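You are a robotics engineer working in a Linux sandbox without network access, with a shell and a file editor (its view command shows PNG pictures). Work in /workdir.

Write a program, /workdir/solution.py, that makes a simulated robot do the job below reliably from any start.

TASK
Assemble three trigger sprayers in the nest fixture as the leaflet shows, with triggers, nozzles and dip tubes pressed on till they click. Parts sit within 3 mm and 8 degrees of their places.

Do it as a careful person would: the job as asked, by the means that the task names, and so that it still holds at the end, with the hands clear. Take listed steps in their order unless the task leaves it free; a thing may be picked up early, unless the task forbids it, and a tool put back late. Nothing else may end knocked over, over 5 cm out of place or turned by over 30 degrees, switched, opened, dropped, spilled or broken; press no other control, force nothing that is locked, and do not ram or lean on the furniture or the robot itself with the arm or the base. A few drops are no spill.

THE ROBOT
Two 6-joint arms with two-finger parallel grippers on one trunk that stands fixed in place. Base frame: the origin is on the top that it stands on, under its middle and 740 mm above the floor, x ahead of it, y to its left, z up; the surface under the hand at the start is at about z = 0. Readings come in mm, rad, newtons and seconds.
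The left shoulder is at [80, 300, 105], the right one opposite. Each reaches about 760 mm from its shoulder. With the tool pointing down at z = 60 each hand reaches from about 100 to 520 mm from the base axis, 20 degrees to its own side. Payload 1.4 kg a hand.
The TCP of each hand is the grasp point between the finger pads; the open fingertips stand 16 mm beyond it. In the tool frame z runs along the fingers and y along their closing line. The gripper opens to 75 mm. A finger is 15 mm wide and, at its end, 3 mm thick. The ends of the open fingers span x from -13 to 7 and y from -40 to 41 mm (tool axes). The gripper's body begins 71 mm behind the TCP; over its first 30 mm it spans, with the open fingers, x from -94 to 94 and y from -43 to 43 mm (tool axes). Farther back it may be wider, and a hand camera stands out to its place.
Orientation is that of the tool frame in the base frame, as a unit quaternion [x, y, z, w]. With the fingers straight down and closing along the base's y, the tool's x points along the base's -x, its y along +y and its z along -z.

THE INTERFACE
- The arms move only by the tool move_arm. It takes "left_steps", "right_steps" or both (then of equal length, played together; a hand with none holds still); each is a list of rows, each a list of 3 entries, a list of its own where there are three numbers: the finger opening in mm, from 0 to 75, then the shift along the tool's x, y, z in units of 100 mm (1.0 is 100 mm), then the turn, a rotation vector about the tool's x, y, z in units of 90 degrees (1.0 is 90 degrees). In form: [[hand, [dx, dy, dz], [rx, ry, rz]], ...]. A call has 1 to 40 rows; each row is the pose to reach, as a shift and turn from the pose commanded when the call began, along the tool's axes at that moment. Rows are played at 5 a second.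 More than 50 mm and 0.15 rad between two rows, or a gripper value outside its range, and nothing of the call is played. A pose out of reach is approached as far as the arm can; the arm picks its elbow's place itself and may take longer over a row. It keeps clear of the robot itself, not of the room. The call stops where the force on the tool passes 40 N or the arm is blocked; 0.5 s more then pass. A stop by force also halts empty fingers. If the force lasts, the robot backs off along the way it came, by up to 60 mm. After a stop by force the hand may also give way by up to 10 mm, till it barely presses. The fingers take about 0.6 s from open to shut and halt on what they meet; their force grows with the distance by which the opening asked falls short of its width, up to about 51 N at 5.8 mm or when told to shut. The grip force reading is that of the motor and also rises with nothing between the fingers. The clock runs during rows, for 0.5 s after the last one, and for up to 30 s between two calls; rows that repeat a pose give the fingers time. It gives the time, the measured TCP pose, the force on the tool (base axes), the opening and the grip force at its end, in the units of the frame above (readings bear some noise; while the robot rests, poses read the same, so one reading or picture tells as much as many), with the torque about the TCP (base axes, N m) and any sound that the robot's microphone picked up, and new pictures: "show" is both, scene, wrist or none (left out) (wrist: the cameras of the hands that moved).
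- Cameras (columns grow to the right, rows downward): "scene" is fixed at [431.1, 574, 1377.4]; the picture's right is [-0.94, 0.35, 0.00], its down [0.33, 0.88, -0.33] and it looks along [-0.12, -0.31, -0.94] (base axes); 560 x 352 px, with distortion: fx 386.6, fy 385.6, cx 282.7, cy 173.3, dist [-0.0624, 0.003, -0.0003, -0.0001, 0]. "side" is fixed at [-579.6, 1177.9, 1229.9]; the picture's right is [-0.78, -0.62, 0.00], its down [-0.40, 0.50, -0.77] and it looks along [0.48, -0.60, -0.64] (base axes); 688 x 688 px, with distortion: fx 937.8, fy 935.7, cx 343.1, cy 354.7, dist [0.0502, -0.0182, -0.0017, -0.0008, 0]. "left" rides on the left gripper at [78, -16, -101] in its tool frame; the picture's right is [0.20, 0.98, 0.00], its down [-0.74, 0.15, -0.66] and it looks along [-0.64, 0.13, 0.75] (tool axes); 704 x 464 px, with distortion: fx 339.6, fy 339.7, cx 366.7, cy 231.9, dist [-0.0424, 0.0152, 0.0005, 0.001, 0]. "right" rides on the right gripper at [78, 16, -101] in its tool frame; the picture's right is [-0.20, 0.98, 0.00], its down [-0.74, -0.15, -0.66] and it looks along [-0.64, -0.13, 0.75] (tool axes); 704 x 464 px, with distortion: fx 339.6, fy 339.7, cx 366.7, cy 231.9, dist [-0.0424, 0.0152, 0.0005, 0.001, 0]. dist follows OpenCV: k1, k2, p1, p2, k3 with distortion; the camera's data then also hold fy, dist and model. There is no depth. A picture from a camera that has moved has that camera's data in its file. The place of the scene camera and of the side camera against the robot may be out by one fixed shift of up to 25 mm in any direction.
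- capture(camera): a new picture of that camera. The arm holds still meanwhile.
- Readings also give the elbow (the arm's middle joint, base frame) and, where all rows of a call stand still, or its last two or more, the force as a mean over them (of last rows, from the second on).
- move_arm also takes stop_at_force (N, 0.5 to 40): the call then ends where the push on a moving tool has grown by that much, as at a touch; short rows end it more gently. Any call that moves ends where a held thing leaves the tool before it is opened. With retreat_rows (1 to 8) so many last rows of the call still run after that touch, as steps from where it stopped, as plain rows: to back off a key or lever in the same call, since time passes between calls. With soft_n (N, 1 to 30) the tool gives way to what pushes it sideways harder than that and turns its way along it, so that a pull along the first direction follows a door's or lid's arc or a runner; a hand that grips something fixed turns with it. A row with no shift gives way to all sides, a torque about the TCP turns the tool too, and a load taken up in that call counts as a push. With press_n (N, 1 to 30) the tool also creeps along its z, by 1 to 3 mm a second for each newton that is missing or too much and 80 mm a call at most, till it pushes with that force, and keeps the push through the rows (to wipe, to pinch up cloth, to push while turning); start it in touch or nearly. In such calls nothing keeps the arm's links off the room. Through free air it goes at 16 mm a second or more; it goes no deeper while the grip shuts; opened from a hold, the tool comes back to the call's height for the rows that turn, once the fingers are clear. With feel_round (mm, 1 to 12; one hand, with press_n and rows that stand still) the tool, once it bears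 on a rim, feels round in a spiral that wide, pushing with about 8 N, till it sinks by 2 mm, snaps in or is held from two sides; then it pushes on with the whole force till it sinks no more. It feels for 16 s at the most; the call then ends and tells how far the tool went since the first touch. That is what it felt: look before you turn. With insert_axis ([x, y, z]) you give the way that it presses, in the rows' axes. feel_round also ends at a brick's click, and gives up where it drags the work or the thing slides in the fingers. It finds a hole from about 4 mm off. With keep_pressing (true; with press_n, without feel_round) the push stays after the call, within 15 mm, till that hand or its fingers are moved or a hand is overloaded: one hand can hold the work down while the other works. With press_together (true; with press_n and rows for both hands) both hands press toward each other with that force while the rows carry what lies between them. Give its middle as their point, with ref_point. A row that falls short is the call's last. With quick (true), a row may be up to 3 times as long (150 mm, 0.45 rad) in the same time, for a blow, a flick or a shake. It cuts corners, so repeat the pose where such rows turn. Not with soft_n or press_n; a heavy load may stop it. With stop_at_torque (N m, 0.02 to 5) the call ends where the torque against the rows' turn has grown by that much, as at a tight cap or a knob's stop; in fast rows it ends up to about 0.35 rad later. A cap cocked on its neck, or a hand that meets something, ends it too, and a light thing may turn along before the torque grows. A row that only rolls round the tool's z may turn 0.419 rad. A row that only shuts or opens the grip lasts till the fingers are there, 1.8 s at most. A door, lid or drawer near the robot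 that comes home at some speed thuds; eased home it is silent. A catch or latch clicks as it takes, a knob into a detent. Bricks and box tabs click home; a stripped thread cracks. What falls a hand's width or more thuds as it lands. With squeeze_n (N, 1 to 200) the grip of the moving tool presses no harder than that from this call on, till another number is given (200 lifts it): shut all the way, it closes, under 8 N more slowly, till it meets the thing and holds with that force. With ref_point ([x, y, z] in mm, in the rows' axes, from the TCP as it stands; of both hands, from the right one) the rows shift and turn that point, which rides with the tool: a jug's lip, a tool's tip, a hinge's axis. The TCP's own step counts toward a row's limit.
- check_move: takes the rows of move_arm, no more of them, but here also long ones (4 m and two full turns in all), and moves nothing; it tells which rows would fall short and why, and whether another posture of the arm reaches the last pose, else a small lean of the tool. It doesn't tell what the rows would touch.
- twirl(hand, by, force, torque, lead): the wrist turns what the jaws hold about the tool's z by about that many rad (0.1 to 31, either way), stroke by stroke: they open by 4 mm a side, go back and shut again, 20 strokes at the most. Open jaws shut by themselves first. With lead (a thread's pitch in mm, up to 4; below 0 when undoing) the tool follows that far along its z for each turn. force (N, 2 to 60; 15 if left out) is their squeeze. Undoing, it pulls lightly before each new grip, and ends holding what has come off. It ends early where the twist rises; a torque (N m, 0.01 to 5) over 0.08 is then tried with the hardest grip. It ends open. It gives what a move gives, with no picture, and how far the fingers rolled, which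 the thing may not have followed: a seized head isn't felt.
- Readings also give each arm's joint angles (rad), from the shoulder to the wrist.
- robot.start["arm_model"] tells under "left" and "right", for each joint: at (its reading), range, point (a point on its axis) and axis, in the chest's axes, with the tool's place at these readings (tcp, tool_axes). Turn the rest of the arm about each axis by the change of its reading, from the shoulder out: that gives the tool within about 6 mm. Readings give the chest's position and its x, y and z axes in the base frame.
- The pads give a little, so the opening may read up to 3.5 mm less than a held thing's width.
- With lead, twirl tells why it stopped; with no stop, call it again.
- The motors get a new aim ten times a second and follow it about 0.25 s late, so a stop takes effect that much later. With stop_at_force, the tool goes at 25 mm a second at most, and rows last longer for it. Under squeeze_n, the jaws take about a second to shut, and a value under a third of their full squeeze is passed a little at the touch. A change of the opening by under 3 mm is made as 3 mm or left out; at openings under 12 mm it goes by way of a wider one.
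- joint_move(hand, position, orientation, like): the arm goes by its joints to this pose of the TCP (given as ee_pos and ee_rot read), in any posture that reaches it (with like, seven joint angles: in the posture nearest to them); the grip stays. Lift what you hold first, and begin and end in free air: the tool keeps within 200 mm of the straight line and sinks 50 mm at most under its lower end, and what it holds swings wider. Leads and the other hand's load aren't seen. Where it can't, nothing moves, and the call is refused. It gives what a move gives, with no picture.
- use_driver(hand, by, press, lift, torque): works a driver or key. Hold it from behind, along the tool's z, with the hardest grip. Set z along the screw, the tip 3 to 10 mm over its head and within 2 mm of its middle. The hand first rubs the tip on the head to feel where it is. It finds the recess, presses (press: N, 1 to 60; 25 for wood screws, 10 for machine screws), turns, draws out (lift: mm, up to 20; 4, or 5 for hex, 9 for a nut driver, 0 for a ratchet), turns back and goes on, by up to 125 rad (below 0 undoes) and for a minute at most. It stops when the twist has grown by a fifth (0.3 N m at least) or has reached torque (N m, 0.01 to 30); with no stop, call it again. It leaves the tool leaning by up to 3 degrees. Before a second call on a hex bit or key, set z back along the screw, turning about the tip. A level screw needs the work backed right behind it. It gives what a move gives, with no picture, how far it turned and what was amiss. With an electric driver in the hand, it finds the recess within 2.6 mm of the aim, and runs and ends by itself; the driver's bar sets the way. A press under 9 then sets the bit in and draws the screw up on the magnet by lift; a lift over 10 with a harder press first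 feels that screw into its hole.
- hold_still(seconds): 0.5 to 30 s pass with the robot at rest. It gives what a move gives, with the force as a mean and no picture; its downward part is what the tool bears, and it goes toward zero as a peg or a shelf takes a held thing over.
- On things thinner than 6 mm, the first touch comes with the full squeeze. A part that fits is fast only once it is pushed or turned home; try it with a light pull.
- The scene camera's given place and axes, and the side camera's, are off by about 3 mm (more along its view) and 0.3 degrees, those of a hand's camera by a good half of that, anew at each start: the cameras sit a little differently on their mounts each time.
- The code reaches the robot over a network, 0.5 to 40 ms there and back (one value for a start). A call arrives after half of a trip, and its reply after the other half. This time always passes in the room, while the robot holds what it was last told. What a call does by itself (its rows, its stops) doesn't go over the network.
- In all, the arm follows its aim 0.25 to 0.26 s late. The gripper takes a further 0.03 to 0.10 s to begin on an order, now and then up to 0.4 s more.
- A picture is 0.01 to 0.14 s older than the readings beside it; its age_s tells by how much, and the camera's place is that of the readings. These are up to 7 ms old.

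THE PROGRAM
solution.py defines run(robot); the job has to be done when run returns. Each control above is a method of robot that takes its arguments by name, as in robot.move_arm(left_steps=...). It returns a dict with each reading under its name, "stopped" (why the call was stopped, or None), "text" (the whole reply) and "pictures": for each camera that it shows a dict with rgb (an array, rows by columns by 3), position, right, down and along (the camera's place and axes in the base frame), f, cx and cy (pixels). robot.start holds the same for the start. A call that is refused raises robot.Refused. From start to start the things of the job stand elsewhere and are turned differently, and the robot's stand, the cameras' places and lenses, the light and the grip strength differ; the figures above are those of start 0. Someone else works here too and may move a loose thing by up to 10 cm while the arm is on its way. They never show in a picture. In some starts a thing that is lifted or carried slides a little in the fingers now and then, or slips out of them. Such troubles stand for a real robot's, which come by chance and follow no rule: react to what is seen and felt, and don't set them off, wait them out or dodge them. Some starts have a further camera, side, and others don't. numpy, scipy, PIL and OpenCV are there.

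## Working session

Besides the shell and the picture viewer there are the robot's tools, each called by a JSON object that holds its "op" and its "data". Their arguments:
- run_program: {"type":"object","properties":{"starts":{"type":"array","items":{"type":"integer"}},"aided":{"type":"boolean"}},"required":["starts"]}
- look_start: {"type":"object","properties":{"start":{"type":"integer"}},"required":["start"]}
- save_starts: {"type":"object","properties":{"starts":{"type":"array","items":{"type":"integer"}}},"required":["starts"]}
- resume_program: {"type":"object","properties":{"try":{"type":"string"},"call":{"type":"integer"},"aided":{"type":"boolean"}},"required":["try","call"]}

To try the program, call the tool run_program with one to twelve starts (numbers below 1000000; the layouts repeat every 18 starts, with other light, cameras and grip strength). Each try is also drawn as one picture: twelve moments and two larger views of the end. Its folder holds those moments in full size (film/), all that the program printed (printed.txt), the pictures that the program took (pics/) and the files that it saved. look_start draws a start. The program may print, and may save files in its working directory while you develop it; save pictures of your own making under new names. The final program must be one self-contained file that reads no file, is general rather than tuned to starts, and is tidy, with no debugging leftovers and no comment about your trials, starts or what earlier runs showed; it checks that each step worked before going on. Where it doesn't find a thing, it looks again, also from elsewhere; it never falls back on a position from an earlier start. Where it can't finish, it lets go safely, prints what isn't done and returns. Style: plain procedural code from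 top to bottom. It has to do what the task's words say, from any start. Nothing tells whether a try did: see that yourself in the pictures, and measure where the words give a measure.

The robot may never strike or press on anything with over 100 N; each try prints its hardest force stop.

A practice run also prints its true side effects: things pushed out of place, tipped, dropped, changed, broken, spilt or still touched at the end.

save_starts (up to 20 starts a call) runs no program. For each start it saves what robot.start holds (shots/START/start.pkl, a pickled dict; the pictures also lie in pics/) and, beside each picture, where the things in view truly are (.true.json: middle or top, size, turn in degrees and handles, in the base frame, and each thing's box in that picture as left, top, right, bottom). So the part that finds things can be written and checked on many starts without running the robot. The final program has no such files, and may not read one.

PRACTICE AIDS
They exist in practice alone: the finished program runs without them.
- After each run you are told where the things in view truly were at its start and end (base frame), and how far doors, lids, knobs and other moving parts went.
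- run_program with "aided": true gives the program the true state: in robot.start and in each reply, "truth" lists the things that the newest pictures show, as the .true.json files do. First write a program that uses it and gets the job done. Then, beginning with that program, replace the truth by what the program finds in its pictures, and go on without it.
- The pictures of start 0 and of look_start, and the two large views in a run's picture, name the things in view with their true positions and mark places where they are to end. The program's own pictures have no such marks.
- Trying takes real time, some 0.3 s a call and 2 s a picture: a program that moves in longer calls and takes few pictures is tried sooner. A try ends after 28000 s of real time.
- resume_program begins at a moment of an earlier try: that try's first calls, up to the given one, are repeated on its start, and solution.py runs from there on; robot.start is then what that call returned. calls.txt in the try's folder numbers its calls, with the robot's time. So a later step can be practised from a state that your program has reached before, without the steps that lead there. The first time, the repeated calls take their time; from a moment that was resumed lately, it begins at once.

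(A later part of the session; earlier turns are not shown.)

```bash
cd /workdir && cat src/j_act.py
```

```text
# ---------------------------------------------------------------- close looks

STEPS = np.kron(np.eye(6), [[1], [-1]])     # both ways along each axis, then about each
SLIDES = np.outer([3, -2.5, 6], STEPS[4])
OVER = shift(z=20) @ turn(X, np.pi)         # turns a piston end for end
POCKET_PLAY = np.array([1.4, 1.4, 0, 0, 0, 2 * DEG])


def stirred(pose, frame, steps):
    """The pose as moved by each step, which is given along and about the frame's axes."""
    return frame @ nudge(np.eye(4), steps) @ inv(frame) @ pose


def refine(job, views, thing, start, sigmas, steps=(), frame=None, by_colour=False):
    """The thing as fitted about a start, or about a step from it if that fits badly.

    The sigmas say how freely it may move along and about the axes of the frame.
    """
    rigid = [Record(**{**vars(view), "firm": view.firm * 1e4}) for view in views]
    load = views[0].arm.load
    if load:
        load.pose = views[0].pose @ inv(views[0].arm.mount) @ load.held
    others = [t for t in [*job.furniture, *job.parts, load] if t and t is not thing]
    frame = shift(*start[:3, 3]) if frame is None else frame
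    slack = gap(stirred(start, frame, np.diag(sigmas)), start)
    best = Record(share=-1)
    for step in [np.zeros(6), *steps]:
        trial = new_thing(thing.kind, stirred(start, frame, step))
        trial.firm, trial.by_colour = np.linalg.inv(slack.T @ slack), by_colour
        adjust(rigid, [trial], (7, 5, 3.5, 2.5, 2), others, steady=True)
        share, count = edge_share(views, trial, others)
        trial.share = share * count / (count + 3)
        if trial.share > best.share + 0.03 + 0.025 * length(step):
            best = trial
        if best.share > 0.55:
            break
    note("refine", thing.kind, best.share, count, gap(best.pose, start) / spread(1, DEG))
    job.debug.append((views[-1], best, others))
    return best


def true_up(job, view, place):
    """Correct the view and the arm's model by where the furniture next to a place shows."""
    arm = view.arm
    marks = [thing for thing in job.furniture if thing.kind in FURNITURE[1:]]
    far = [length(apply(mark.pose, mark.shape.points) - place).min() for mark in marks]
    if min(far) < 70:
        mark = marks[np.argmin(far)]
        fitted = refine(job, [view], mark, mark.pose, spread(1.2, 0.004), 2.5 * STEPS[:6])
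        if fitted.share > 0.4:
            error = mark.pose @ inv(fitted.pose)
            arm.base, view.pose = error @ arm.base, error @ view.pose


def forget(job, part, views=()):
    """Strike a part off, so that it will be looked for round where it was."""
    job.parts = [other for other in job.parts if other is not part]
    job.clues.append((part.kind, apply(part.pose, [part.shape.middle])[0] * [1, 1, 0], views))
    note("FORGET", *job.clues[-1][:2])


def wrong_way_round(view, piston):
    """Whether the piston's near end lacks the dark dot that it should have, or the reverse."""
    facing = unit((inv(piston.pose) @ view.pose)[:3, 3] - piston.shape.middle)[Z]
    middles = np.mgrid[-3:3.1:0.5, -3:3.1:0.5, 0:1].reshape(3, -1, 1).transpose(1, 2, 0)
    grey = view.rgb.astype(np.float32).mean(2)
    dot, rim = (cv2.remap(grey, pixels(view, apply(piston.pose, middles + ring(
        0, 0, 20 * (facing > 0), radius, count=12))).astype(np.float32), None, cv2.INTER_LINEAR)
                for radius in (0.8, 3.1))
    darkest = (dot.mean(1) / (np.percentile(rim, 10, axis=1) + 1)).min()
    note("dot", facing, darkest)
    return darkest > 0.85 if facing > 0.4 else darkest < 0.75 and facing < -0.3


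def confirm(job, views, part):
    """Bring a loose part's pose up to date, or forget it if it is no longer there."""
    loose = (1.5, 1.5, 0.1, 0.004, 0.004, 0.1) if part.level else (2, 2, 3, 0.08, 0.08, 0.1)
    steps = 2.5 * STEPS[:4] if part.level else 3.5 * STEPS[5::-1]
    fitted = refine(job, views, part, part.pose, loose, steps,
                    by_colour=part.kind in VIOLET or job.floor[cells_of(part.pose[:3, 3])] == 0)
    fitted.belief = belief(views, fitted, job.furniture + [p for p in job.parts if p is not part])
    note("belief", fitted.belief)
    if fitted.belief < 0.33:
        forget(job, part, views)
        return False
    part.pose = fitted.pose
    if part.kind == "piston" and wrong_way_round(views[-1], part):
        note("FLIPPED")
        part.pose = part.pose @ OVER
    return True


def check_load(job, view, fresh=False):
    """See how the part sits in the fingers.

    One picture tells no depth: a part that was just taken is fitted across the line of
    sight, and later on by how it would slide and tilt under its weight.
    """
    load, tool = view.arm.load, view.pose @ inv(view.arm.mount)
    pads = tool @ shift(z=TIP - 3)
    way = np.cross((pads - view.pose)[:3, 3], tool[:3, Y]) if fresh else np.array([0, 0, -1])
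    frame = pads @ turn(Y, np.arctan2(way @ tool[:3, X], way @ tool[:3, Z]))
    fitted = refine(job, [view], load, tool @ load.taken, (0.15, 0.3, 1.0, 0.015, 0.02, 0.015),
                    2 * STEPS[4:6] if fresh else SLIDES, frame)
    note("held", load.kind, fitted.share, gap(inv(tool) @ fitted.pose, load.taken) / spread(1, DEG))
    if fitted.share > 0.35:
        load.held = inv(tool) @ fitted.pose
        load.taken = load.held if fresh else load.taken


def check_body(job, view, nest):
    """Bring a body's place in its pocket up to date, with what sits on it. It gives the fit."""
    body, home = seated(job, "body", nest), seat_pose(job, "body", nest)
    fitted = refine(job, [view], body, home, (0.8, 0.8, 0.1, 0.002, 0.002, 0.015), 2 * STEPS[:4])
    if fitted.share > 0.3:
        body.pose = nudge(home, np.clip(gap(fitted.pose, home), -POCKET_PLAY, POCKET_PLAY))
        for part in job.parts:
            if part.nest == nest and part is not body:
                part.pose = seat_pose(job, part.kind, nest)
    return fitted


def viewpoint(job, arm, tool, rise):
    """Joint angles near a hand pose but higher up, from which the camera looks down on it."""
    place = apply(tool, [(0, 0, TIP - 3)])[0]
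    outward = unit((place - [60, 300 * arm.side, 0]) * [1, 1, 0])
    steps = np.array([(pull, less, lean) for pull in (-25, 0, 25, 50, 90)
                      for less in (-25, 0, 15, 30, 50) for lean in (-35, -20, -10, 0, 10, 20, 35)])
    pull, less, lean = steps.T[..., None]
    poses = nudge(tool, np.hstack([(rise - less) * unit([0, 0, 1] - tool[:3, Z]) - pull * outward,
                                   lean * DEG * np.cross(outward, [0, 0, 1])]))
    q, cameras = reach(arm, poses), poses @ arm.mount
    spots = project(arm.sample, apply(inv(cameras), [place])[:, 0]) / arm.sample.size
    slack = leeway(arm, q)
    room = headroom(obstacles(job), arm, np.nan_to_num(q), 75)[:, 2]
    return q[np.argmin(np.abs(steps) @ [0.4, 1, 1] + 30 * np.maximum(8 - room, 0)
                       + 2000 * length(spots - spots.clip(0.13, (0.87, 0.68)))
                       + 300 * np.maximum(0.75 - unit(cameras[:, :3, 3] - place)[:, Z], 0)
                       + 1e5 * np.maximum(0.04 - slack, 0))]


# ---------------------------------------------------------------- handling

FLEX = 0.16                     # mm by which each newton lifts the hand, unseen by the readings
PROBES = [(0, 0), (0, 0), (1.4, 0), (-1.4, 0), (0, 1.3), (0, -1.3), (2.7, 0), (-2.7, 0)]


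def holding(job, arm):
    """Whether the load is still between the fingers. If it has gone, it is to be looked for."""
    if arm.load and job.reply["stopped"]:
        set_fingers(job, arm, 0, 4)
    if arm.load and arm.width < arm.load.width - 5.5:
        arm.load.pose = hand_now(arm) @ arm.load.held
        forget(job, arm.load)
        arm.load = None
    return bool(arm.load)


def let_go(job, arm):
    """Open the fingers and leave the load where it is."""
    part, arm.load = arm.load, None
    part.pose = hand_now(arm) @ part.held
    job.parts.append(part)
    set_fingers(job, arm, part.width + PLAY)


def back_off(job, arm, far):
    now = hand_now(arm)
    for share in (1, 0.7, 0.4):
        goal = moved(now, share * far * way_out(now))
        if leeway(arm, reach(arm, goal)) > -0.05:
            return glide(job, arm, goal, 10, 0)
    return False


def shut(job, arm, tool, width):
    """Shut the fingers gently, holding a pose. False unless they meet something of that width."""
    aim = read_joints(arm, stretch(arm, tool), arm.way)
    for arm.opening, rows in ((width + 6.5, 1), (width + 3.2, 1), (0, 3)):
        play(job, arm, [aim] * rows)
    return -4.5 < arm.width - width < 2.5


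def grasp(job, arm, part):
    """From just above its grip, close in on the part by sight and shut the fingers on it."""
    tilt = 0.004 if part.level else 0.03
    fitted = refine(job, [look(job, arm)], part, part.pose, (0.5, 0.5, 0.5, tilt, tilt, 0.04),
                    2 * STEPS[:4])
    tool, meant = fitted.pose @ part.grip, inv(part.grip)
    if fitted.share > 0.35 and glide(job, arm, tool, CREEP) and shut(job, arm, tool, part.width):
        off = 0.5 * gap(inv(hand_now(arm)) @ fitted.pose, meant)
        note("grip", part.kind, off / spread(1, DEG), arm.width, part.width, arm.force)
        part.held = part.taken = nudge(meant, off * [1, 0, 1, 0, 1, 0])
        arm.load, job.parts = part, [other for other in job.parts if other is not part]
        check_load(job, look(job, arm), True)
    else:
        note("no grip", fitted.share, arm.width, part.width)
        set_fingers(job, arm, max(arm.opening, part.width + PLAY))


def widest_opening(job, arm, part, tool):
    """How far there is room to open the fingers round the part."""
    openings = np.minimum(part.width + PLAY + np.array([0, 5, 10, 15]), 75)
    room = headroom(obstacles(job, part), arm, [stretch(arm, tool)] * 3, openings[1:])
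    return openings[np.cumprod(room[:, 1] > 0.6).sum()]


def pick(job, plan):
    """Take the part as planned. False if it has to be planned anew."""
    arm, part = plan.arm, plan.part
    part.pose, part.grip, part.width = part.pose @ plan.alike, plan.grip, plan.width
    planned = part.pose @ part.grip
    set_error(arm, arm.error)
    views = []
    for swivel in (0,) if part.level else (-arm.side * np.sign(stretch(arm, planned)[5]), 0):
        travel(job, arm, viewpoint(job, arm, nudge(planned, swivel * STEPS[10]), 75), 75)
        views.append(look(job, arm))
        true_up(job, views[-1], part.pose[:3, 3])
    if not confirm(job, views, part):
        arm.failures.append((planned, 2))
        return False
    tool = part.pose @ part.grip
    if np.hypot(length(gap(tool, planned)[:3]) / 4, angle_between(tool, planned) / 0.1) > 1:
        return False
    near = (travel(job, arm, stretch(arm, moved(tool, 28 * way_out(tool))),
                   widest_opening(job, arm, part, tool))
            and arrive(job, arm, moved(tool, 6 * way_out(tool)), 8))
    if near:
        grasp(job, arm, part)
    if not arm.load:
        arm.failures.append((tool, 5 if near else 25))
        note("FAILED PICK", near)
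    back_off(job, arm, 28)
    return holding(job, arm)


def set_down(job, arm, put):
    """Put the load down on the table. If the hand doesn't get there, it keeps the load."""
    part = arm.load
    if travel(job, arm, stretch(arm, shift(z=25) @ put.tool)) and holding(job, arm):
        check_load(job, look(job, arm))
        lowest = apply(put.tool @ part.held, part.shape.corners)[:, Z].min()
        feed(job, arm, shift(z=max(0.5 - lowest, -0.5)) @ put.tool, np.array([0, 0, -1]), 7, 0)
        if holding(job, arm):
            let_go(job, arm)
            middles = apply(np.array([part.pose, put.part]), [part.shape.middle])[:, 0]
            part.pose, part.level = moved(put.part, (middles[0] - middles[1]) * [1, 1, 0]), True
        back_off(job, arm, 28)
    arm.failures.append((put.tool, 25 if arm.load else 2))


def put_aside(job, arm):
    """Set the load down wherever that is easiest, if need be tilted as it is."""
    part, puts, maps = arm.load, PUTS[arm.load.kind], obstacles(job)
    as_it_is = hand_now(arm) @ part.held
    corners = apply(as_it_is, part.shape.corners)
    as_it_is = shift(*-corners.mean(0)[:2], -corners[:, Z].min()) @ as_it_is
    places = free_places(job, maps, part.kind) @ np.array([*puts.poses, as_it_is])[:, None]
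    tools, ends = shift(z=1) @ places @ part.grip, [*puts.ends, -1]
    costs = hand_costs(maps, arm, tools.reshape(-1, 4, 4), [part.width + PLAY],
                       [np.array([0, 0, 30])]).reshape(tools.shape[:2])
    costs[1:] += 12
    costs[-1] += 20
    for k in np.argsort(costs, None)[:3]:
        i, j = np.unravel_index(k, costs.shape)
        if holding(job, arm) and costs[i, j] < np.inf:
            set_down(job, arm, Record(part=places[ends[i], j], tool=tools[i, j]))
    if holding(job, arm):
        now = hand_now(arm)
        feed(job, arm, shift(z=TIP - now[Z, 3]) @ now, np.array([0, 0, -1]), now[Z, 3] - TIP, 0)
        let_go(job, arm)
        back_off(job, arm, 40)
        forget(job, part)


def shortfall(arm, goal, way):
    """How far the hand truly stands short of a pose."""
    return (gap(goal, hand_now(arm))[:3] - [0, 0, FLEX * max(arm.force[Z], 0)]) @ way


def feed(job, arm, goal, way, start, end):
    """Step toward a hand pose, from and to so far short of it, till something resists."""
    for short in np.linspace(start, end, int(abs(start - end) / 3.5) + 2):
        if not glide(job, arm, moved(goal, -short * way), CREEP) or arm.force @ way < -7:
            break
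        note("in", short, gap(hand_now(arm), goal)[:3], arm.force)


def lean_on(job, arm, way, force):
    """Push harder by so many newtons, bending each soft joint by what that force needs."""
    q = true_joints(arm)
    J = jacobian(arm, q, apply(tool_at(arm, q), [(0, 0, TIP - 3)])[0])
    ahead = J[:3].T @ way / STIFFNESS + np.linalg.solve(J, [0, 0, FLEX * way[Z], 0, 0, 0])
    return play(job, arm, joints_for(arm, arm.aim) + np.outer([1, 2, 3, 3, 3], force * ahead / 3))


def press(job, arm, way):
    """Push harder and harder, then ease off to a light touch. It gives whether it clicked."""
    for _ in range(8):
        if job.clicks > 0 or arm.force @ way < -27 or not lean_on(job, arm, way, 5):
            break
        note("press", arm.force, job.clicks)
    clicked = job.clicks > 0
    for _ in range(3):
        if arm.force @ way < -6 and not job.reply["stopped"]:
            lean_on(job, arm, way, max(arm.force @ way + 4, -10))
            note("ease", arm.force, job.clicks)
    return clicked


def drive_home(job, arm, goal, way):
    """Press the load on. If the fingers meet the work before it clicks, take it farther back."""
    part = arm.load
    stays = press(job, arm, way) or part.kind != "tube"
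    if stays and job.clicks < 1 and holding(job, arm):
        note("REGRIP", shortfall(arm, goal, way))
        before = moved(goal, -shortfall(arm, goal, way) * way)
        goal = moved(before, -2.5 * way - [0, 0, 1.2 * length(way[:2])])
        part.held = part.taken = inv(goal) @ before @ part.held
        set_fingers(job, arm, part.width + PLAY)
        glide(job, arm, goal, CREEP)
        if shut(job, arm, goal, part.width):
            press(job, arm, way)


def choose_seat(job, arm, nests):
    """The nest that suits the load best and the turn to give it there; None if none does."""
    part = arm.load
    costs = seat_costs(job, obstacles(job), arm, part.kind, nests,
                       grip_table([(part.grip, part.width, 0)]))
    i, j, _ = np.unravel_index(costs.argmin(), costs.shape)
    if np.isinf(costs.min()):
        return None
    return Record(nest=nests[i], alike=SYMMETRY.get(part.kind, [np.eye(4)])[j])


def line_up(job, arm, choice, way):
    """Bring the load before its seat by sight. It gives the hand's pose for seating it, or None."""
    part, entry = arm.load, SEATS[arm.load.kind].entry
    goal = seat_pose(job, part.kind, choice.nest) @ choice.alike @ inv(part.held)
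    moving = travel(job, arm, stretch(arm, moved(goal, -(entry + 13) * way)))
    for short in (entry + 6, None):
        if not holding(job, arm):
            return None
        if not moving:
            arm.failures.append((goal, 25))
            return None
        view = look(job, arm)
        check_load(job, view)
        true_up(job, view, goal[:3, 3] * [1, 1, 0.5])
        if part.kind != "body":
            check_body(job, view, choice.nest)
        if length(gap(inv(part.held), part.grip) / spread(3.5, 8 * DEG)) > 1:
            part.grip, part.taken = inv(part.held), part.held
            note("SLID")
            if not choose_seat(job, arm, [choice.nest]):
                return None
        goal = seat_pose(job, part.kind, choice.nest) @ choice.alike @ inv(part.held)
        moving = short and arrive(job, arm, moved(goal, -short * way), 6)
    return goal


def insert(job, arm, nests):
    """Seat the load and let go of it. If it won't go in, it stays in the hand."""
    part, seat = arm.load, SEATS[arm.load.kind]
    way, choice = job.fixture.pose[:3, :3] @ seat.way, choose_seat(job, arm, nests)
    set_error(arm, arm.error)
    job.clicks = 0
    for probe in PROBES if choice else ():
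        goal = line_up(job, arm, choice, way)
        if goal is None:
            return
        across = unit(np.cross(way, goal[:3, :3] @ arm.mount[:3, 3]))
        goal = moved(goal, probe @ np.array([np.cross(across, way), across]))
        feed(job, arm, goal, way, seat.entry + 2.5, seat.spare)
        if seat.guided < shortfall(arm, goal, way) < seat.guided + 2:
            note("WEDGED", shortfall(arm, goal, way))
            lean_on(job, arm, way, 5)
        guided = shortfall(arm, goal, way) < seat.guided
        note("FED", part.kind, probe, shortfall(arm, goal, way), arm.force)
        if guided and seat.clicks:
            drive_home(job, arm, goal, way)
        if holding(job, arm) and (job.clicks > 0 if seat.clicks else guided):
            let_go(job, arm)
            part.nest, part.level = choice.nest, False
            part.pose = seat_pose(job, part.kind, choice.nest)
        if not arm.load:
            glide(job, arm, moved(hand_now(arm), -5 * way), 6, 0)
            back_off(job, arm, 22)
            return
        note("RETRY")
        glide(job, arm, moved(goal, -(seat.entry + 13 + 5 * guided) * way), 8)
        if guided:
            break
    arm.failures += [(goal, 5)] if choice else []


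def check_seated(job, arm, part):
    """Look at a part that was just let go in its seat, and count it loose again if it isn't."""
    set_fingers(job, arm, 60)
    view, body = look(job, arm), seated(job, "body", part.nest)
    true_up(job, view, body.pose[:3, 3])
    snug = check_body(job, view, part.nest)
    free = refine(job, [view], body, body.pose, (1.5, 1.5, 1.5, 0.05, 0.05, 0.05), 4 * STEPS[:5])
    off = length(gap(free.pose, body.pose) / spread(3, 6 * DEG))
    note("body", snug.share, free.share, off)
    if snug.share < 0.3 or (free.share > snug.share + 0.15 and off > 1):
        note("BODY OFF")
        if part is body:
            part.nest, part.pose = None, free.pose
    if part is not body:
        sigmas = [*(0.3 + 1.5 * np.abs(SEATS[part.kind].way)), 0.02, 0.02, 0.03]
        fitted = refine(job, [view], part, part.pose, sigmas)
        note("result", part.kind, fitted.share, gap(fitted.pose, part.pose) / spread(1, DEG))
        if job.clicks < 1 if SEATS[part.kind].clicks else fitted.share < 0.35:
            forget(job, part, [view])
        elif part.kind == "piston" and wrong_way_round(view, fitted):
            note("UPSIDE DOWN")
            part.nest, part.pose = None, part.pose @ OVER
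```

```bash
cd /workdir && cat src/c_arm.py src/e_space.py
```

```text
# ---------------------------------------------------------------- the arms

UPPER_ARM, FOREARM, WRIST, ELBOW_BEND = 264.0, 252.24, 73.9, 0.24017
JOINT_MIN = np.array([-2.583, -1.536, 0.035, -1.536, 0.035, -2.059])
JOINT_MAX = np.array([2.583, 2.059, 3.054, 1.536, 3.107, 2.059])
FRICTION = np.array([0.7, 3.0, 3.2, 8.5, 8.5, 10.0]) * 1e-3     # rad by which a joint trails
STIFFNESS = np.array([250, 300, 350, 17, 15, 10]) * 1e3         # N mm per rad
DRIFT = np.diag(spread(0.04, 5e-5) ** 2)                        # of the commanded pose, each move
CREEP = 5                                                       # mm a row, where a touch may come


def links(arm, q):
    """Frames of the six joints and of the tool."""
    q = np.moveaxis(np.asarray(q, float), -1, 0)
    s = arm.side
    steps = (shift(60, 300 * s, 104.9) @ turn(Z, -s * q[0]),
             shift(20) @ turn(Y, q[1]),
             shift(z=UPPER_ARM) @ turn(Y, q[2] - ELBOW_BEND),
             shift(z=FOREARM) @ turn(Y, q[3] + ELBOW_BEND),
             shift(z=WRIST) @ turn(X, -s * (q[4] - np.pi / 2)),
             turn(Z, -s * q[5]),
             shift(44, 0, 166.4))
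    frames = [steps[0]]
    for step in steps[1:]:
        frames.append(frames[-1] @ step)
    return frames


def tool_at(arm, q):
    return links(arm, q)[-1]


def joints_for(arm, T):
    """Joint angles for tool poses; nan where the arm is too short."""
    s = arm.side
    wrist = (shift(-60, -300 * s, -104.9) @ T @ shift(-44, 0, -166.4))[..., :3, 3]
    swing = np.arctan2(wrist[..., Y], wrist[..., X])
    M = turn(Z, -swing) @ T
    dip = np.arctan2(M[..., X, Z], M[..., Z, Z]) % (2 * np.pi)
    out = np.hypot(wrist[..., X], wrist[..., Y]) - 20 - WRIST * np.sin(dip)
    up = wrist[..., Z] - WRIST * np.cos(dip)
    fold = (out ** 2 + up ** 2 - UPPER_ARM ** 2 - FOREARM ** 2) / (2 * UPPER_ARM * FOREARM)
    elbow = np.arccos(np.where(np.abs(fold) < 0.97, fold, np.nan))
    lean = np.arctan2(out, up) - np.arctan2(FOREARM * np.sin(elbow),
                                            UPPER_ARM + FOREARM * np.cos(elbow))
    return np.stack([-s * swing, lean, elbow + ELBOW_BEND, dip - lean - elbow - ELBOW_BEND,
                     np.pi / 2 + s * np.arcsin(np.clip(M[..., Y, Z], -1, 1)),
                     -s * np.arctan2(M[..., Y, X], M[..., Y, Y])], -1)


def leeway(arm, q):
    """How far the joints stay from their limits, both truly and as they are read."""
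    both = np.array([q, q - arm.error[:6]])
    return np.nan_to_num(np.minimum(both - JOINT_MIN, JOINT_MAX - both).min((0, -1)), nan=-1.0)


def jacobian(arm, q, point=None):
    frames = links(arm, q)
    point = frames[-1][:3, 3] if point is None else point
    s = arm.side
    axes = np.array([sign * F[:3, k] for F, k, sign
                     in zip(frames, (Z, Y, Y, Y, X, Z), (-s, 1, 1, 1, -s, -s))])
    return np.vstack([np.cross(axes, point - np.array(frames[:6])[:, :3, 3]).T, axes.T])


def error_terms(arm, q, way):
    """How the true joint angles depart from those read: offsets, sag, gain and backlash."""
    frames = links(arm, q)
    weight = -0.013 * jacobian(arm, q, (frames[5] @ shift(z=15))[:3, 3])[Z]
    weight[:3] -= 0.010 * jacobian(arm, q, (frames[2] + frames[3])[:3, 3] / 2)[Z, :3]
    weight[:2] -= 0.006 * jacobian(arm, q, frames[2][:3, 3])[Z, :2]
    weight[3:] = -0.007 * jacobian(arm, q, (frames[5] @ shift(z=60))[:3, 3])[Z, 3:]
    return np.hstack([np.eye(6), np.diag(weight - [0, 8, 5, 0, 0, 0]),
                      np.diag(q - [0, 0.3, 1.6, 1.0, 1.57, 0]), np.diag(way), np.zeros((6, 6))])


ERROR_UNITS = np.concatenate([np.full(24, DEG), spread(1, DEG)])
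ERROR_MEAN = ERROR_UNITS * np.ravel([       # offset, sag, gain, backlash; the pose of the base
    [0, 0.75, -0.2, 0, 0, 0], [0, 0.04, 0.13, 0.85, 0.55, 0], [0, -0.05, -0.07, -0.06, -0.45, 0],
    [-0.11, -0.03, -0.01, -0.04, -0.06, -0.04], [-0.2, 0, 0.9, 0, -0.95, 0]])
ERROR_SPREAD = ERROR_UNITS * np.ravel([
    [0.5, 0.4, 0.5, 2.5, 2.5, 3.5], [0.01, 0.03, 0.04, 0.2, 0.15, 0.01], [0.1] * 6,
    [0.02] * 6, [1.0, 1.0, 0.7, 0.3, 0.4, 0.01]])


def base_pose(arm, error):
    """Where the arm truly stands, given that its readings are zeroed on the first pose."""
    tip = tool_at(arm, arm.first + error @ arm.first_terms.T)[..., :3, 3]
    return (nudge(shift(*tool_at(arm, arm.first)[:3, 3]), error[..., -6:])
            @ shift(*np.moveaxis(-tip, -1, 0)))


def set_error(arm, error):
    arm.error, arm.base = error, base_pose(arm, error)


def true_joints(arm):
    return arm.q + error_terms(arm, arm.q, arm.way) @ arm.error


def read_joints(arm, true, way):
    """The readings at which the joints truly stand at the given angles."""
    return true - error_terms(arm, true - arm.error[:6], way) @ arm.error


def hand_at(arm, true):
    return arm.base @ tool_at(arm, true)


def reach(arm, T):
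    """True joint angles for true tool poses."""
    return joints_for(arm, inv(arm.base) @ T)


def stretch(arm, T):
    """True joint angles for a pose, leaning it outward about the fingertips if the arm is short."""
    tips = T @ shift(z=TIP)
    axis = unit(np.cross(tips[:3, 3] - [60, 300 * arm.side, 0], [0, 0, 1]))
    leans = np.outer(np.arange(0, 10, 0.25) * DEG, [0, 0, 0, *axis])
    q = reach(arm, nudge(tips, leans) @ shift(z=-TIP))
    return q[np.minimum(leeway(arm, q), 0.03).argmax()]


def hand_now(arm):
    return hand_at(arm, true_joints(arm))


def reported_pose(reply, name):
    T = shift(*reply[name + "_ee_pos"])
    T[:3, :3] = Rotation.from_quat(reply[name + "_ee_rot"]).as_matrix()
    return T


def take_readings(arm, reply):
    """Merge the joint and pose readings, which are each a little noisy."""
    q = np.delete(np.array(reply[arm.name + "_joint angles"], float), 2)
    noise = spread(0.15, 0.0008)
    J = jacobian(arm, q) / noise[:, None]
    miss = gap(reported_pose(reply, arm.name), tool_at(arm, q)) / noise
    arm.q = q + np.linalg.solve(J.T @ J + np.eye(6) / 0.0007 ** 2, J.T @ miss)
    arm.width = float(reply[arm.name + "_width"])
    arm.force = np.array(reply.get(arm.name + "_mean force", reply[arm.name + "_wrist_force"]))


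def new_arm(name, side, start):
    arm = Record(name=name, side=side, way=np.zeros(6), doubt=DRIFT, opening=75.0, parked=False,
                 load=None, failures=[])
    take_readings(arm, start)
    arm.aim = tool_at(arm, arm.q)
    arm.mount = inv(arm.aim) @ camera_pose(start["pictures"][name])
    arm.first, arm.first_terms = arm.q, error_terms(arm, arm.q, arm.way)
    set_error(arm, ERROR_MEAN)
    return arm


def posture(arm, swing, out, up, lean, roll=0):
    """Joint angles for a hand swung outward, leaning away and rolled by so many degrees."""
    q = joints_for(arm, shift(60 + out, 300 * arm.side, up) @ turn(Y, np.pi - lean * DEG))
    return q + np.array([-swing, 0, 0, 0, 0, roll]) * DEG


def lever(T):
    """What a small shift and a small turn about the base's origin do to a pose."""
    H = np.eye(6)
    H[:3, 3:] = np.cross(np.eye(3), T[:3, 3]).T
    return H


def correct_aim(arm, miss):
    """Track the commanded pose, which a stop leaves in doubt, by how free moves miss their ends."""
    H = lever(arm.aim)
    weight = np.linalg.inv(H @ arm.doubt @ H.T + np.diag(spread(1, 0.005) ** 2))
    gain = arm.doubt @ H.T @ weight / max(1, miss @ weight @ miss / 12)
    arm.aim = nudge(arm.aim, H @ gain @ miss)
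    arm.doubt = arm.doubt - gain @ H @ arm.doubt + DRIFT


def play(job, arm, aims, **options):
    """Command a run of joint angles, one a row. False if the robot cut it short."""
    poses = tool_at(arm, np.clip(aims, JOINT_MIN + 0.004, JOINT_MAX - 0.004))
    rows = []
    for before, after in zip([arm.aim, *poses], poses):
        step = gap(after, before)
        parts = int(max(length(step[:3]) / 49, length(step[3:]) / 0.147)) + 1
        rows += [nudge(before, step * (k + 1) / parts) for k in range(parts)]
    for first in range(0, len(rows), 40):
        chunk = rows[first:first + 40]
        steps = [gap(inv(arm.aim) @ T, np.eye(4)) for T in chunk]
        job.reply = job.robot.move_arm(**options, **{arm.name + "_steps": [
            [float(arm.opening), (s[:3] / 100).tolist(), (s[3:] / (90 * DEG)).tolist()]
            for s in steps]})
        before = arm.q
        take_readings(arm, job.reply)
        arm.way = np.clip(arm.way + (arm.q - before) / 0.002, -1, 1)
        heard = job.reply["text"].partition("heard:")[2]
        job.clicks += heard.count("snap") + heard.count("click") - heard.count("pop")
        if job.reply["stopped"] or "out of reach" in job.reply["text"]:
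            line = np.array([nudge(A, gap(B, A) * u) for A, B in zip([arm.aim, *chunk], chunk)
                             for u in np.linspace(0, 1, 25)])
            misses = length(gap(line, tool_at(arm, arm.q)) / spread(6, 0.04))
            arm.aim = line[misses.argmin()] if misses.min() < 1 else tool_at(arm, arm.q)
            unsure = np.linalg.solve(lever(arm.aim), np.diag(spread(4, 0.02)))
            arm.doubt = unsure @ unsure.T
            return False
        arm.aim = chunk[-1]
    return True


def follow(job, arm, route, pace=40.0, rest=1):
    """Move through true joint angles at up to pace mm a row, leading each joint by its friction."""
    aims, at, way = [joints_for(arm, arm.aim)], arm.q, arm.way
    for before, after in zip([true_joints(arm), *route], route):
        way = np.where(np.abs(after - before) > 0.0015, np.sign(after - before), way)
        goal = read_joints(arm, after, way)
        aims += list(np.linspace(at, goal, 9) + np.clip(1.5 * (goal - at), -FRICTION, FRICTION))
        at = goal
    poses = tool_at(arm, aims)
    steps = gap(poses[1:], poses[:-1])
    run = np.cumsum([0, *np.maximum(length(steps[:, :3]), 320 * length(steps[:, 3:])) + 1e-6])
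    count = int(run[-1] / pace) + 2
    speed = np.minimum(1, np.minimum(np.arange(count), np.arange(count)[::-1]) * 0.5 + 0.5)
    marks = np.concatenate([np.cumsum(speed) / speed.sum(), np.ones(rest)]) * run[-1]
    if not play(job, arm, np.transpose([np.interp(marks, run, a) for a in np.transpose(aims)])):
        miss = gap(tool_at(arm, arm.q), tool_at(arm, at)) / spread(5, 0.04)
        return not job.reply["stopped"] and length(miss) < 1
    note("miss", round(run[-1]), gap(tool_at(arm, arm.q), tool_at(arm, at))[:3], (arm.q - at) * 1e3, arm.force)
    if rest and pace > CREEP:
        correct_aim(arm, gap(tool_at(arm, arm.q), tool_at(arm, at)))
    return True


def set_fingers(job, arm, opening, rows=2, **options):
    arm.opening = float(np.clip(opening, 0, 75))
    return play(job, arm, [joints_for(arm, arm.aim)] * rows, **options)


def glide(job, arm, T, pace=15.0, rest=1):
    """Move the hand to a pose in a straight line."""
    now = hand_now(arm)
    step = gap(T, now)
    shares = np.linspace(0, 1, int(length(step[:3]) / 12) + 2)[1:]
    route = np.array([stretch(arm, nudge(now, share * step)) for share in shares])
    return leeway(arm, route).min() > -0.05 and follow(job, arm, route, pace, rest)



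def arrive(job, arm, T, pace):
    """Glide to a pose. False unless the hand gets there."""
    return glide(job, arm, T, pace) and length(gap(hand_now(arm), T)[:3]) < 7


# ---------------------------------------------------------------- keeping clear

MAP_CORNER, MAP_SIZE = np.array([-300, -800]), np.array([1200, 1800])
MARGINS = (1.5, 3, 6, 13)       # sideways room that the height maps allow for
LEVERS = np.array([300, 300, 300, 150, 120, 60])    # about how far each joint moves the hand
PARKED = (65, 230, 165, 10)


def skin(solid, spacing):
    """Points spread over the faces and edges of a convex solid."""
    hull = ConvexHull(np.array(solid, float))
    mix = np.array([(a, b, 24 - a - b) for a in range(25) for b in range(25 - a)]) / 24
    points = (mix @ hull.points[hull.simplices]).reshape(-1, 3)
    planes = np.unique(hull.equations.round(2) + 0.0, axis=0, return_index=True)[1]
    faces = np.abs(points @ hull.equations[planes, :3].T + hull.equations[planes, 3]) < 0.01
    points, kept = points[np.argsort(-faces.sum(1), kind="stable")], []
    while len(points):
        kept.append(points[0])
        points = points[length(points - points[0]) > spacing]
    return np.array(kept)


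def finger_skin():
    levels = [rect(back, front, inner, outer, z) for z, back, front, inner, outer in FINGER]
    return np.vstack([levels[0], skin(levels[0] + levels[1], 5), skin(levels[1] + levels[4], 10)])


FINGER_SKIN = finger_skin()
PALM_SKIN = np.vstack([skin(box(-96, 12, -47, 47, -100, -60), 14),
                       skin(box(-80, -8, -36, 36, -200, -100), 20),
                       skin(box(10, 72, -28, 28, -128, -108), 16),
                       skin(box(70, 102, -32, 32, -126, -93), 12)])
BALL = unit(np.array(box(-1, 1, -1, 1, -1, 1) + ring(0, 0, 0, 1, count=4) + [(0, 0, -1)]))
HAND_BALLS = np.array([         # x, y, z, radius; y's share of the opening and of the arm's side
    (84, 0, -115, 13, 0, -21), (-20, 0, -77, 46, 0, 0), (-68, 6, -74, 28, 0.5, 0),
    (-76, -5, -68, 23, -0.5, 0), (-18, -4, -24, 23, 0.5, 0), (-13, 12, -34, 34, -0.5, 0)])


def height_map(things):
    """The height of the tallest thing over each square mm of the table."""
    heights = np.zeros(MAP_SIZE, np.uint8)
    for thing in things:
        for solid, planes in zip(thing.shape.solids, thing.shape.planes):
            cells = apply(thing.pose, solid)[:, :2] - MAP_CORNER
            low, high = np.clip([cells.min(0), cells.max(0) + 2], 0, MAP_SIZE).astype(int)
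            x, y = np.ogrid[low[X]:high[X], low[Y]:high[Y]]
            top, bottom = 255.0, -1.0
            for a, b, c, d in planes @ inv(thing.pose):
                z = (0.3 - d - a * (x + MAP_CORNER[X]) - b * (y + MAP_CORNER[Y]))
                if c > -1e-3:
                    top = np.minimum(top, z / max(c, 1e-3))
                else:
                    bottom = np.maximum(bottom, z / c)
            patch = heights[low[X]:high[X], low[Y]:high[Y]]
            patch[:] = np.maximum(patch, np.where(top >= np.minimum(bottom, 255), top, 0))
    return heights


def obstacles(job, without=None):
    """Height maps of all that is known, widened by each of the margins."""
    heights = np.maximum(job.floor, height_map([p for p in job.parts if p is not without]))
    return np.array([cv2.dilate(heights, (np.hypot(*np.ogrid[-13:14, -13:14]) <= margin)
                                .astype(np.uint8)) for margin in MARGINS])


def cells_of(points):
    cells = np.clip((points[..., :2] - MAP_CORNER + 0.5).astype(int), 0, MAP_SIZE - 1)
    return cells[..., X], cells[..., Y]


def elbow_room(arm, frames, opening):
    """How far the hand and wrist stay from the robot's mast, its feet and both upper arms."""
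    y = 300 * arm.side
    joints = [frame[:, None, :3, 3] for frame in frames]
    across = np.reshape(opening, (-1, 1)) * HAND_BALLS[:, 4] + arm.side * HAND_BALLS[:, 5]
    centres = np.hstack([apply(frames[6], HAND_BALLS[:, :3] + across[..., None] * [0, 1, 0]),
                         *joints[3:5]])
    rooms = []
    for start, end, radius in (
            ((33, 0, 0), (-5, 0, 91), 36), ((-5, 0, 91), (-96, 0, 400), 24),
            *[((60, foot - 71, 48), (60, foot + 71, 48), 41) for foot in (y, -y)],
            ((60, -y, 110), (60, -y, 370), 65), (joints[1], joints[2], 46)):
        rod, out = np.subtract(end, start), centres - start
        share = np.clip((out * rod).sum(-1) / length(rod) ** 2, 0, 1)
        rooms.append(length(out - share[..., None] * rod) - radius - [*HAND_BALLS[:, 3], 42, 42])
    return np.min(rooms, (0, 2))


def headroom(maps, arm, q, opening, load=None):
    """How far the hand stays above things, for each row of joint angles and each margin."""
    frames = [arm.base @ frame for frame in links(arm, q)]
    fingers = FINGER_SKIN + np.reshape(opening, (-1, 1, 1)) * [0, 0.5, 0]
    fine = apply(frames[6], np.hstack([fingers, fingers * [1, -1, 1]]))
    fine[..., Z] -= np.tile(np.interp(FINGER_SKIN[:, Z], (-60, TIP), (3, 0)), 2)
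    if load is not None:
        fine = np.hstack([fine, apply(frames[6], load)])
    coarse = np.hstack([apply(frames[6], PALM_SKIN)]
                       + [frames[k][:, None, :3, 3] + 42 * BALL for k in (3, 4)])
    here, there = cells_of(fine), cells_of(coarse)
    rooms = np.minimum([(fine[..., Z] - heights[here]).min(1) for heights in maps], np.repeat(
        [(coarse[..., Z] - heights[there]).min(1) - 2 for heights in maps[2:]], 2, 0))
    return np.minimum(rooms, elbow_room(arm, frames, opening) + 3).T


def way_cost(maps, arm, stops, opening, load, ends):
    """The length of a way through joint angles, plus a toll where it comes close to things."""
    size = np.abs(np.diff(stops, axis=0)) @ LEVERS
    q = np.vstack([np.linspace(a, b, int(s / 16) + 2) for a, b, s in zip(stops, stops[1:], size)])
    tools = hand_at(arm, q)
    apart = np.min([length(gap(tools, end) * spread(1, 100)) for end in ends], 0)
    room = headroom(maps, arm, q, opening, load)[np.arange(len(q)), np.digitize(apart, (8, 20, 45))]
    return size.sum() + 1000 * max(0, (np.minimum(0.25 * apart, 14) - room).max())


def raised(arm, q):
    """Postures above the given one and nearer to the shoulder."""
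    T = hand_at(arm, q)
    foot = shift(60, 300 * arm.side) @ turn(Z, -arm.side * q[0])
    out, _, z = (inv(foot) @ T)[:3, 3]
    level = foot @ turn(Y, np.pi - np.array([20, 45]) * DEG) @ turn(Z, -arm.side * q[5])
    options = []
    for pull, height in ((0, z + 35), (0, 115), (40, 125), (0, 150), (100, 150), (out - 260, 165)):
        poses = np.array([T, *level])
        poses[:, :3, 3] = T[:3, 3] - pull * foot[:3, X] + [0, 0, max(0, height - z)]
        options += [option for option in reach(arm, poses) if leeway(arm, option) > 0.05][:2]
    return options


def travel(job, arm, goal, opening=None):
    """Go to the given joint angles round whatever stands in the way, with the other arm parked."""
    if leeway(arm, goal) < -0.15:
        return False
    for other in job.arms:
        if other is not arm:
            park(job, other)
    maps = obstacles(job)
    start = true_joints(arm)
    arm.opening = arm.opening if opening is None else opening
    load = arm.load and apply(arm.load.held, arm.load.shape.points[::8])
    common = max(arm.opening, arm.width), load, hand_at(arm, [start, goal])
    best = way_cost(maps, arm, [start, goal], *common), [goal]
    if best[0] > np.abs(goal - start) @ LEVERS + 1:
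        ups, downs = ([(0, end)] + [(way_cost(maps, arm, [end, q], *common), q)
                                    for q in raised(arm, end)] for end in (start, goal))
        ways = [(a + b, np.abs(up - down) @ LEVERS, up, down) for a, up in ups for b, down in downs]
        for cost, size, up, down in sorted(ways, key=lambda way: way[0] + way[1]):
            if cost + size < best[0]:
                cost += way_cost(maps, arm, [up, down], *common)
                best = min(best, (cost, [up, down, goal]), key=lambda way: way[0])
    note("travel", arm.name, round(best[0]), len(best[1]))
    arm.parked = False
    return follow(job, arm, best[1])


def park(job, arm):
    if not arm.parked:
        arm.parked = True
        travel(job, arm, posture(arm, *PARKED))
        arm.parked = True
```

```bash
cd /workdir && cat dev/n.sh dev/ov.py dev/ck.py dev/wrap.py dev/sub.py; ls runs | tail -15; dev/n.sh 025_start79 320 345 | cut -c1-220
```

```text
#!/bin/sh
# n.sh RUNGLOB lo hi [exclude-regex]
awk -v a=$2 -v b=$3 '$1>=a && $1<=b' /workdir/runs/$1/notes.txt | grep -vE "${4:- miss | refine fixture|checkpoint| travel }" | sed 's/  */ /g; s/\[ /[/g; s/ \]/]/g' | cut -c1-170
"""dev/ov.py RUN "calls" [cols] [size] [kinds|full] : overlays of fitted things -> view/a.png"""
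import sys,pickle,glob,os,numpy as np,cv2
sys.path.insert(0,'dev'); from vw import mont
run=glob.glob('runs/'+sys.argv[1])[0]; calls=eval('['+sys.argv[2]+']'); cols=int(sys.argv[3]) if len(sys.argv)>3 else 3
size=int(sys.argv[4]) if len(sys.argv)>4 else 420; mode=sys.argv[5] if len(sys.argv)>5 else ''
n0,L,CK,IMS=pickle.load(open(run+'/log.pkl','rb'))
caps=[i+1+n0 for i,(n,k,r) in enumerate(L) if r.get('pictures')]
files=sorted(f for f in glob.glob(run+'/pics/*.png') if not os.path.basename(f).startswith('000'))
files.sort(key=lambda f:int(os.path.basename(f).split('_')[0])); files=files[-len(caps):]
ims=[]
for c in calls:
    plain=c<0; c=abs(c); c=max(x for x in caps if x<=c)
    rgb=cv2.imread(files[caps.index(c)])[:,:,::-1]; U=[m for m in IMS if m[0]==c]
    sel=[m[2] for m in U if (m[1] in mode if mode else m[1]!='fixture') and len(m[2])]
    if mode=='tip': A=np.array([[290,170],[440,310]])
    else: A=np.vstack(sel) if sel else np.array([[20,20],[684,400]])
    lo,hi=A.min(0)-20,A.max(0)+20; s=size/(hi-lo).max()
    im=cv2.warpAffine(rgb,np.array([[-s,0,s*hi[0]],[0,-s,s*hi[1]]]),tuple(((hi-lo)*s).astype(int).tolist()),flags=cv2.INTER_CUBIC)
    im=((im/255.)**.7*255).astype(np.uint8)
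    for k,m in enumerate([] if plain else U):
        for x,y in (hi-m[2])*s: cv2.circle(im,(int(x*16),int(y*16)),8,[(255,0,0),(0,255,0),(255,255,0),(255,0,255)][k%4],-1,cv2.LINE_AA,4)
    ims.append(im)
if os.path.exists('view/a.png'): os.remove('view/a.png')
mont(ims,cols,'view/a.png',calls)
"""load a checkpoint as a job"""
import sys; sys.path.insert(0,'/workdir/dev')
from off import *
import zlib
def ckjob(run,call):
    n0,L,CK,IMS=pickle.load(open('/workdir/runs/%s/log.pkl'%run,'rb'))
    k=max(c for c in CK if c<=call); c=pickle.loads(zlib.decompress(CK[k]))
    job=Record(arms=[Record(**{**a,'sample':Record(**a['sample'])}) for a in c['arms']],table=c['table'],debug=[],clues=[],clicks=0)
    job.furniture,job.parts=([Record(**{**vars(new_thing(t['kind'],t['pose'])),**t}) for t in c[k]] for k in('furniture','parts')); job.floor=height_map(job.furniture)
    job.fixture=[t for t in job.furniture if t.kind=='fixture'][0]
    return job

# ---- development wrapper
import pickle as _pickle, time as _time, traceback as _tb, zlib as _zlib, base64 as _b64
_LOG=[]; _NOTES=[]; _CK={}; _N0=[0]; _IMS=[]; _RESUME=None
def _plain(r,drop=()): return {k:v for k,v in vars(r).items() if k not in drop}
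def note(*a):
    if a[0]=='checkpoint':
        j=a[1]; _CK[len(_LOG)+_N0[0]]=_zlib.compress(_pickle.dumps(dict(arms=[{**_plain(x,('sample',)),'sample':_plain(x.sample,('arm','rgb','gx','gy','colours'))} for x in j.arms],
            furniture=[_plain(t,('shape',)) for t in j.furniture],parts=[_plain(t,('shape',)) for t in j.parts],table=j.table))); a=a[:1]
    _NOTES.append('%d %s'%(len(_LOG)+_N0[0],' '.join(np.array2string(x,precision=1,suppress_small=True,max_line_width=300) if isinstance(x,np.ndarray) else '%.2f'%x if isinstance(x,float) else str(x) for x in a)))
class _Debug:
    def append(s,a):
        v,t,o=a; u=pixels(v,apply(t.pose,t.shape.points[visible_edges(v,t,o+own_fingers(v))])); _IMS.append((len(_LOG)+_N0[0],t.kind,u.astype(np.float32),v.pose,t.pose))
class _Proxy:
    def __init__(s,r): s._r=r; s.start=r.start; s.Refused=r.Refused
    def __getattr__(s,n):
        def f(**k):
            r=getattr(s._r,n)(**k); _LOG.append((n,k,{**r,'pictures':{c:{x:y for x,y in p.items() if x!='rgb'} for c,p in (r.get('pictures') or {}).items()}}))
            odd=[l for l in r['text'].split('\n') if not l.startswith(('left_','right_','chest','t:','taken','left joints','right joints','stops so far'))]
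            if r.get('stopped') or odd: note('STOP' if r.get('stopped') else 'REPLY',r.get('stopped'),odd)
            return r
        return f
_run=run; _survey=survey
def survey(job):
    job.debug=_Debug()
    if not _RESUME: return _survey(job)
    c=_pickle.loads(_zlib.decompress(_b64.b64decode(_RESUME[1]))); _N0[0]=_RESUME[0]
    job.arms=[Record(**{**a,'sample':Record(**a['sample'])}) for a in c['arms']]; job.table=c['table']
    job.furniture,job.parts=([Record(**{**vars(new_thing(t['kind'],t['pose'])),**t}) for t in c[k]] for k in('furniture','parts')); job.floor=height_map(job.furniture)
def _verdict(robot):
    dots=[n.split()[-1][:4] for a,n in zip(_NOTES,_NOTES[1:]) if ' result piston' in a and ' dot ' in n]
    if not robot.start.get('truth'): return 'seated dots %s'%dots
    T=robot.capture(camera='scene')['truth']; B=[t for t in T if 'body' in t['name']]; bad=[]
    P={}
    for n,k,r in _LOG:
        for t in r.get('truth') or []:
            if t['name']!='leaflet' and t['centre'][2]>42:
                for i,b in enumerate(B):
                    if abs(t['centre'][1]-b['centre'][1])<25 and -95<t['centre'][0]-b['centre'][0]<30: P[t['name'].split()[-1],i]=t
    for t in T:
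        for i,b in enumerate(B):
            if t['name']!='leaflet' and abs(t['centre'][1]-b['centre'][1])<25 and -95<t['centre'][0]-b['centre'][0]<30 and t['centre'][2]>30: P[t['name'].split()[-1],i]=t
    for i,b in enumerate(B):
        x=round((b['centre'][0]-21.5)/50)*50+21.5
        for k,dx,z,tilt in(('body',0,51,0),('piston',-4.5,61,0),('trigger',-1.5,76,0),('nozzle',13.5,84,0),('tube',-78,45,90)):
            t=P.get((k,i))
            if not t or length(np.array(t['centre'])-[x+dx,b['centre'][1],z])>2.3 or abs(t['tilt']-tilt)>4 or k!='piston' and abs((t['yaw']+90+45)%(90 if k=='nozzle' else 360)-45)>5: bad.append((k,t and (t['centre'],t['tilt'],t['yaw'])))
    return 'VERDICT %s %s'%('OK' if len(B)==3 and not bad else ('BAD',len(B),bad),dots)
def run(robot):
    t=_time.process_time()
    if _RESUME: globals()['new_arm']=lambda *a:None
    try: _run(_Proxy(robot))
    except Exception: _NOTES.append(_tb.format_exc()); print(_tb.format_exc()[-600:])
    try: print(_verdict(robot))
    except Exception: print(_tb.format_exc()[-300:])
    _pickle.dump((_N0[0],_LOG,_CK,_IMS),open('log.pkl','wb')); open('notes.txt','w').write('\n'.join(_NOTES)+'\n')
    print('calls',len(_LOG),'pics',sum(bool(r.get('pictures')) for n,k,r in _LOG),'cpu',round(_time.process_time()-t),*['%s:%s'%(k,','.join(n.split()[0] for n in _NOTES if k in n)) for k in ('FORGET','FAILED','RETRY','SLID','PUT ASIDE','MAKE ROOM','BODY OFF','FLIPPED','UPSIDE','WEDGED','REGRIP','out of reach','STOP') if any(k in n for n in _NOTES)])
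def sub(f,a,b,n=1):
    import glob
    f=glob.glob('/workdir/src/%s_*.py'%f)[0] if len(f)==1 else f
    s=open(f).read(); assert s.count(a)>=1,(f,a)
    if n==1: assert s.count(a)==1,(f,a,s.count(a))
    open(f,'w').write(s.replace(a,b))
022_start73
023_start73
024_start73
025_start106
025_start73
025_start79
025_start85
025_start87
025_start89
025_start92
025_start93
025_start94
025_start95
025_start98
025_start99
320 press [-1. 0.1 10.3] 0
321 REPLY None ['heard: snap']
321 press [0. -0.4 15.5] 1
322 ease [1.6 -0.1 4.9] 1
327 refine body 0.62 287.60 [0.8 -0.3 -0. -0.1 -0.1 -0.3]
327 refine body 0.63 302.70 [0.5 -0.4 0.1 -0.6 -0.8 -0.2]
327 body 0.62 0.63 0.26
327 refine trigger 0.77 114.51 [-0.1 0.4 -0.3 0. -0.5 0.]
327 result trigger 0.77 [-0.1 0.4 -0.3 0. -0.5 0.]
327 PLAN trigger [124.9 -194.4 4.6] right 27.26 True
330 refine trigger 0.84 109.99 [-2.3 -4. 0. -0. 0.1 1.1]
330 belief 0.79
330 PLAN trigger [122.6 -198.5 4.6] right 28.85 True
332 refine trigger 0.85 111.36 [0.2 -0.1 0. -0. 0.1 -0.1]
332 belief 0.79
333 REPLY None ["right hand out of reach, approached as far as the arm can: row 2 (row 2: the arm would meet the robot's body; short by 10.0 mm and 0.0 rad)"]
333 FAILED PICK False
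334 PLAN trigger [122.8 -198.6 4.6] right 45.27 True
336 refine trigger 0.80 150.21 [0.9 0.7 0. -0.1 0.1 -0.2]
336 belief 0.73
337 REPLY None ["right hand out of reach, approached as far as the arm can: row 2 (row 2: the arm would meet the robot's body; short by 13.0 mm and 0.0 rad)"]
337 FAILED PICK False
338 PLAN trigger [123.7 -197.9 4.6] right 47.25 True
340 refine trigger 0.83 105.37 [-0.5 -0.3 0. -0. 0.1 0.2]
340 belief 0.78
341 REPLY None ["right hand out of reach, approached as far as the arm can: row 2 (row 2: the arm would meet the robot's body; short by 9.0 mm and 0.0 rad)"]
341 FAILED PICK False
342 PLAN trigger [123.2 -198.2 4.7] right 66.38 True
344 refine trigger 0.81 141.88 [0.2 0.3 0. -0.1 0.2 -0.3]
344 belief 0.73
345 REPLY None ["right hand out of reach, approached as far as the arm can: row 2 (row 2: the arm would meet the robot's body; short by 11.0 mm and 0.0 rad)"]
345 FAILED PICK False
```

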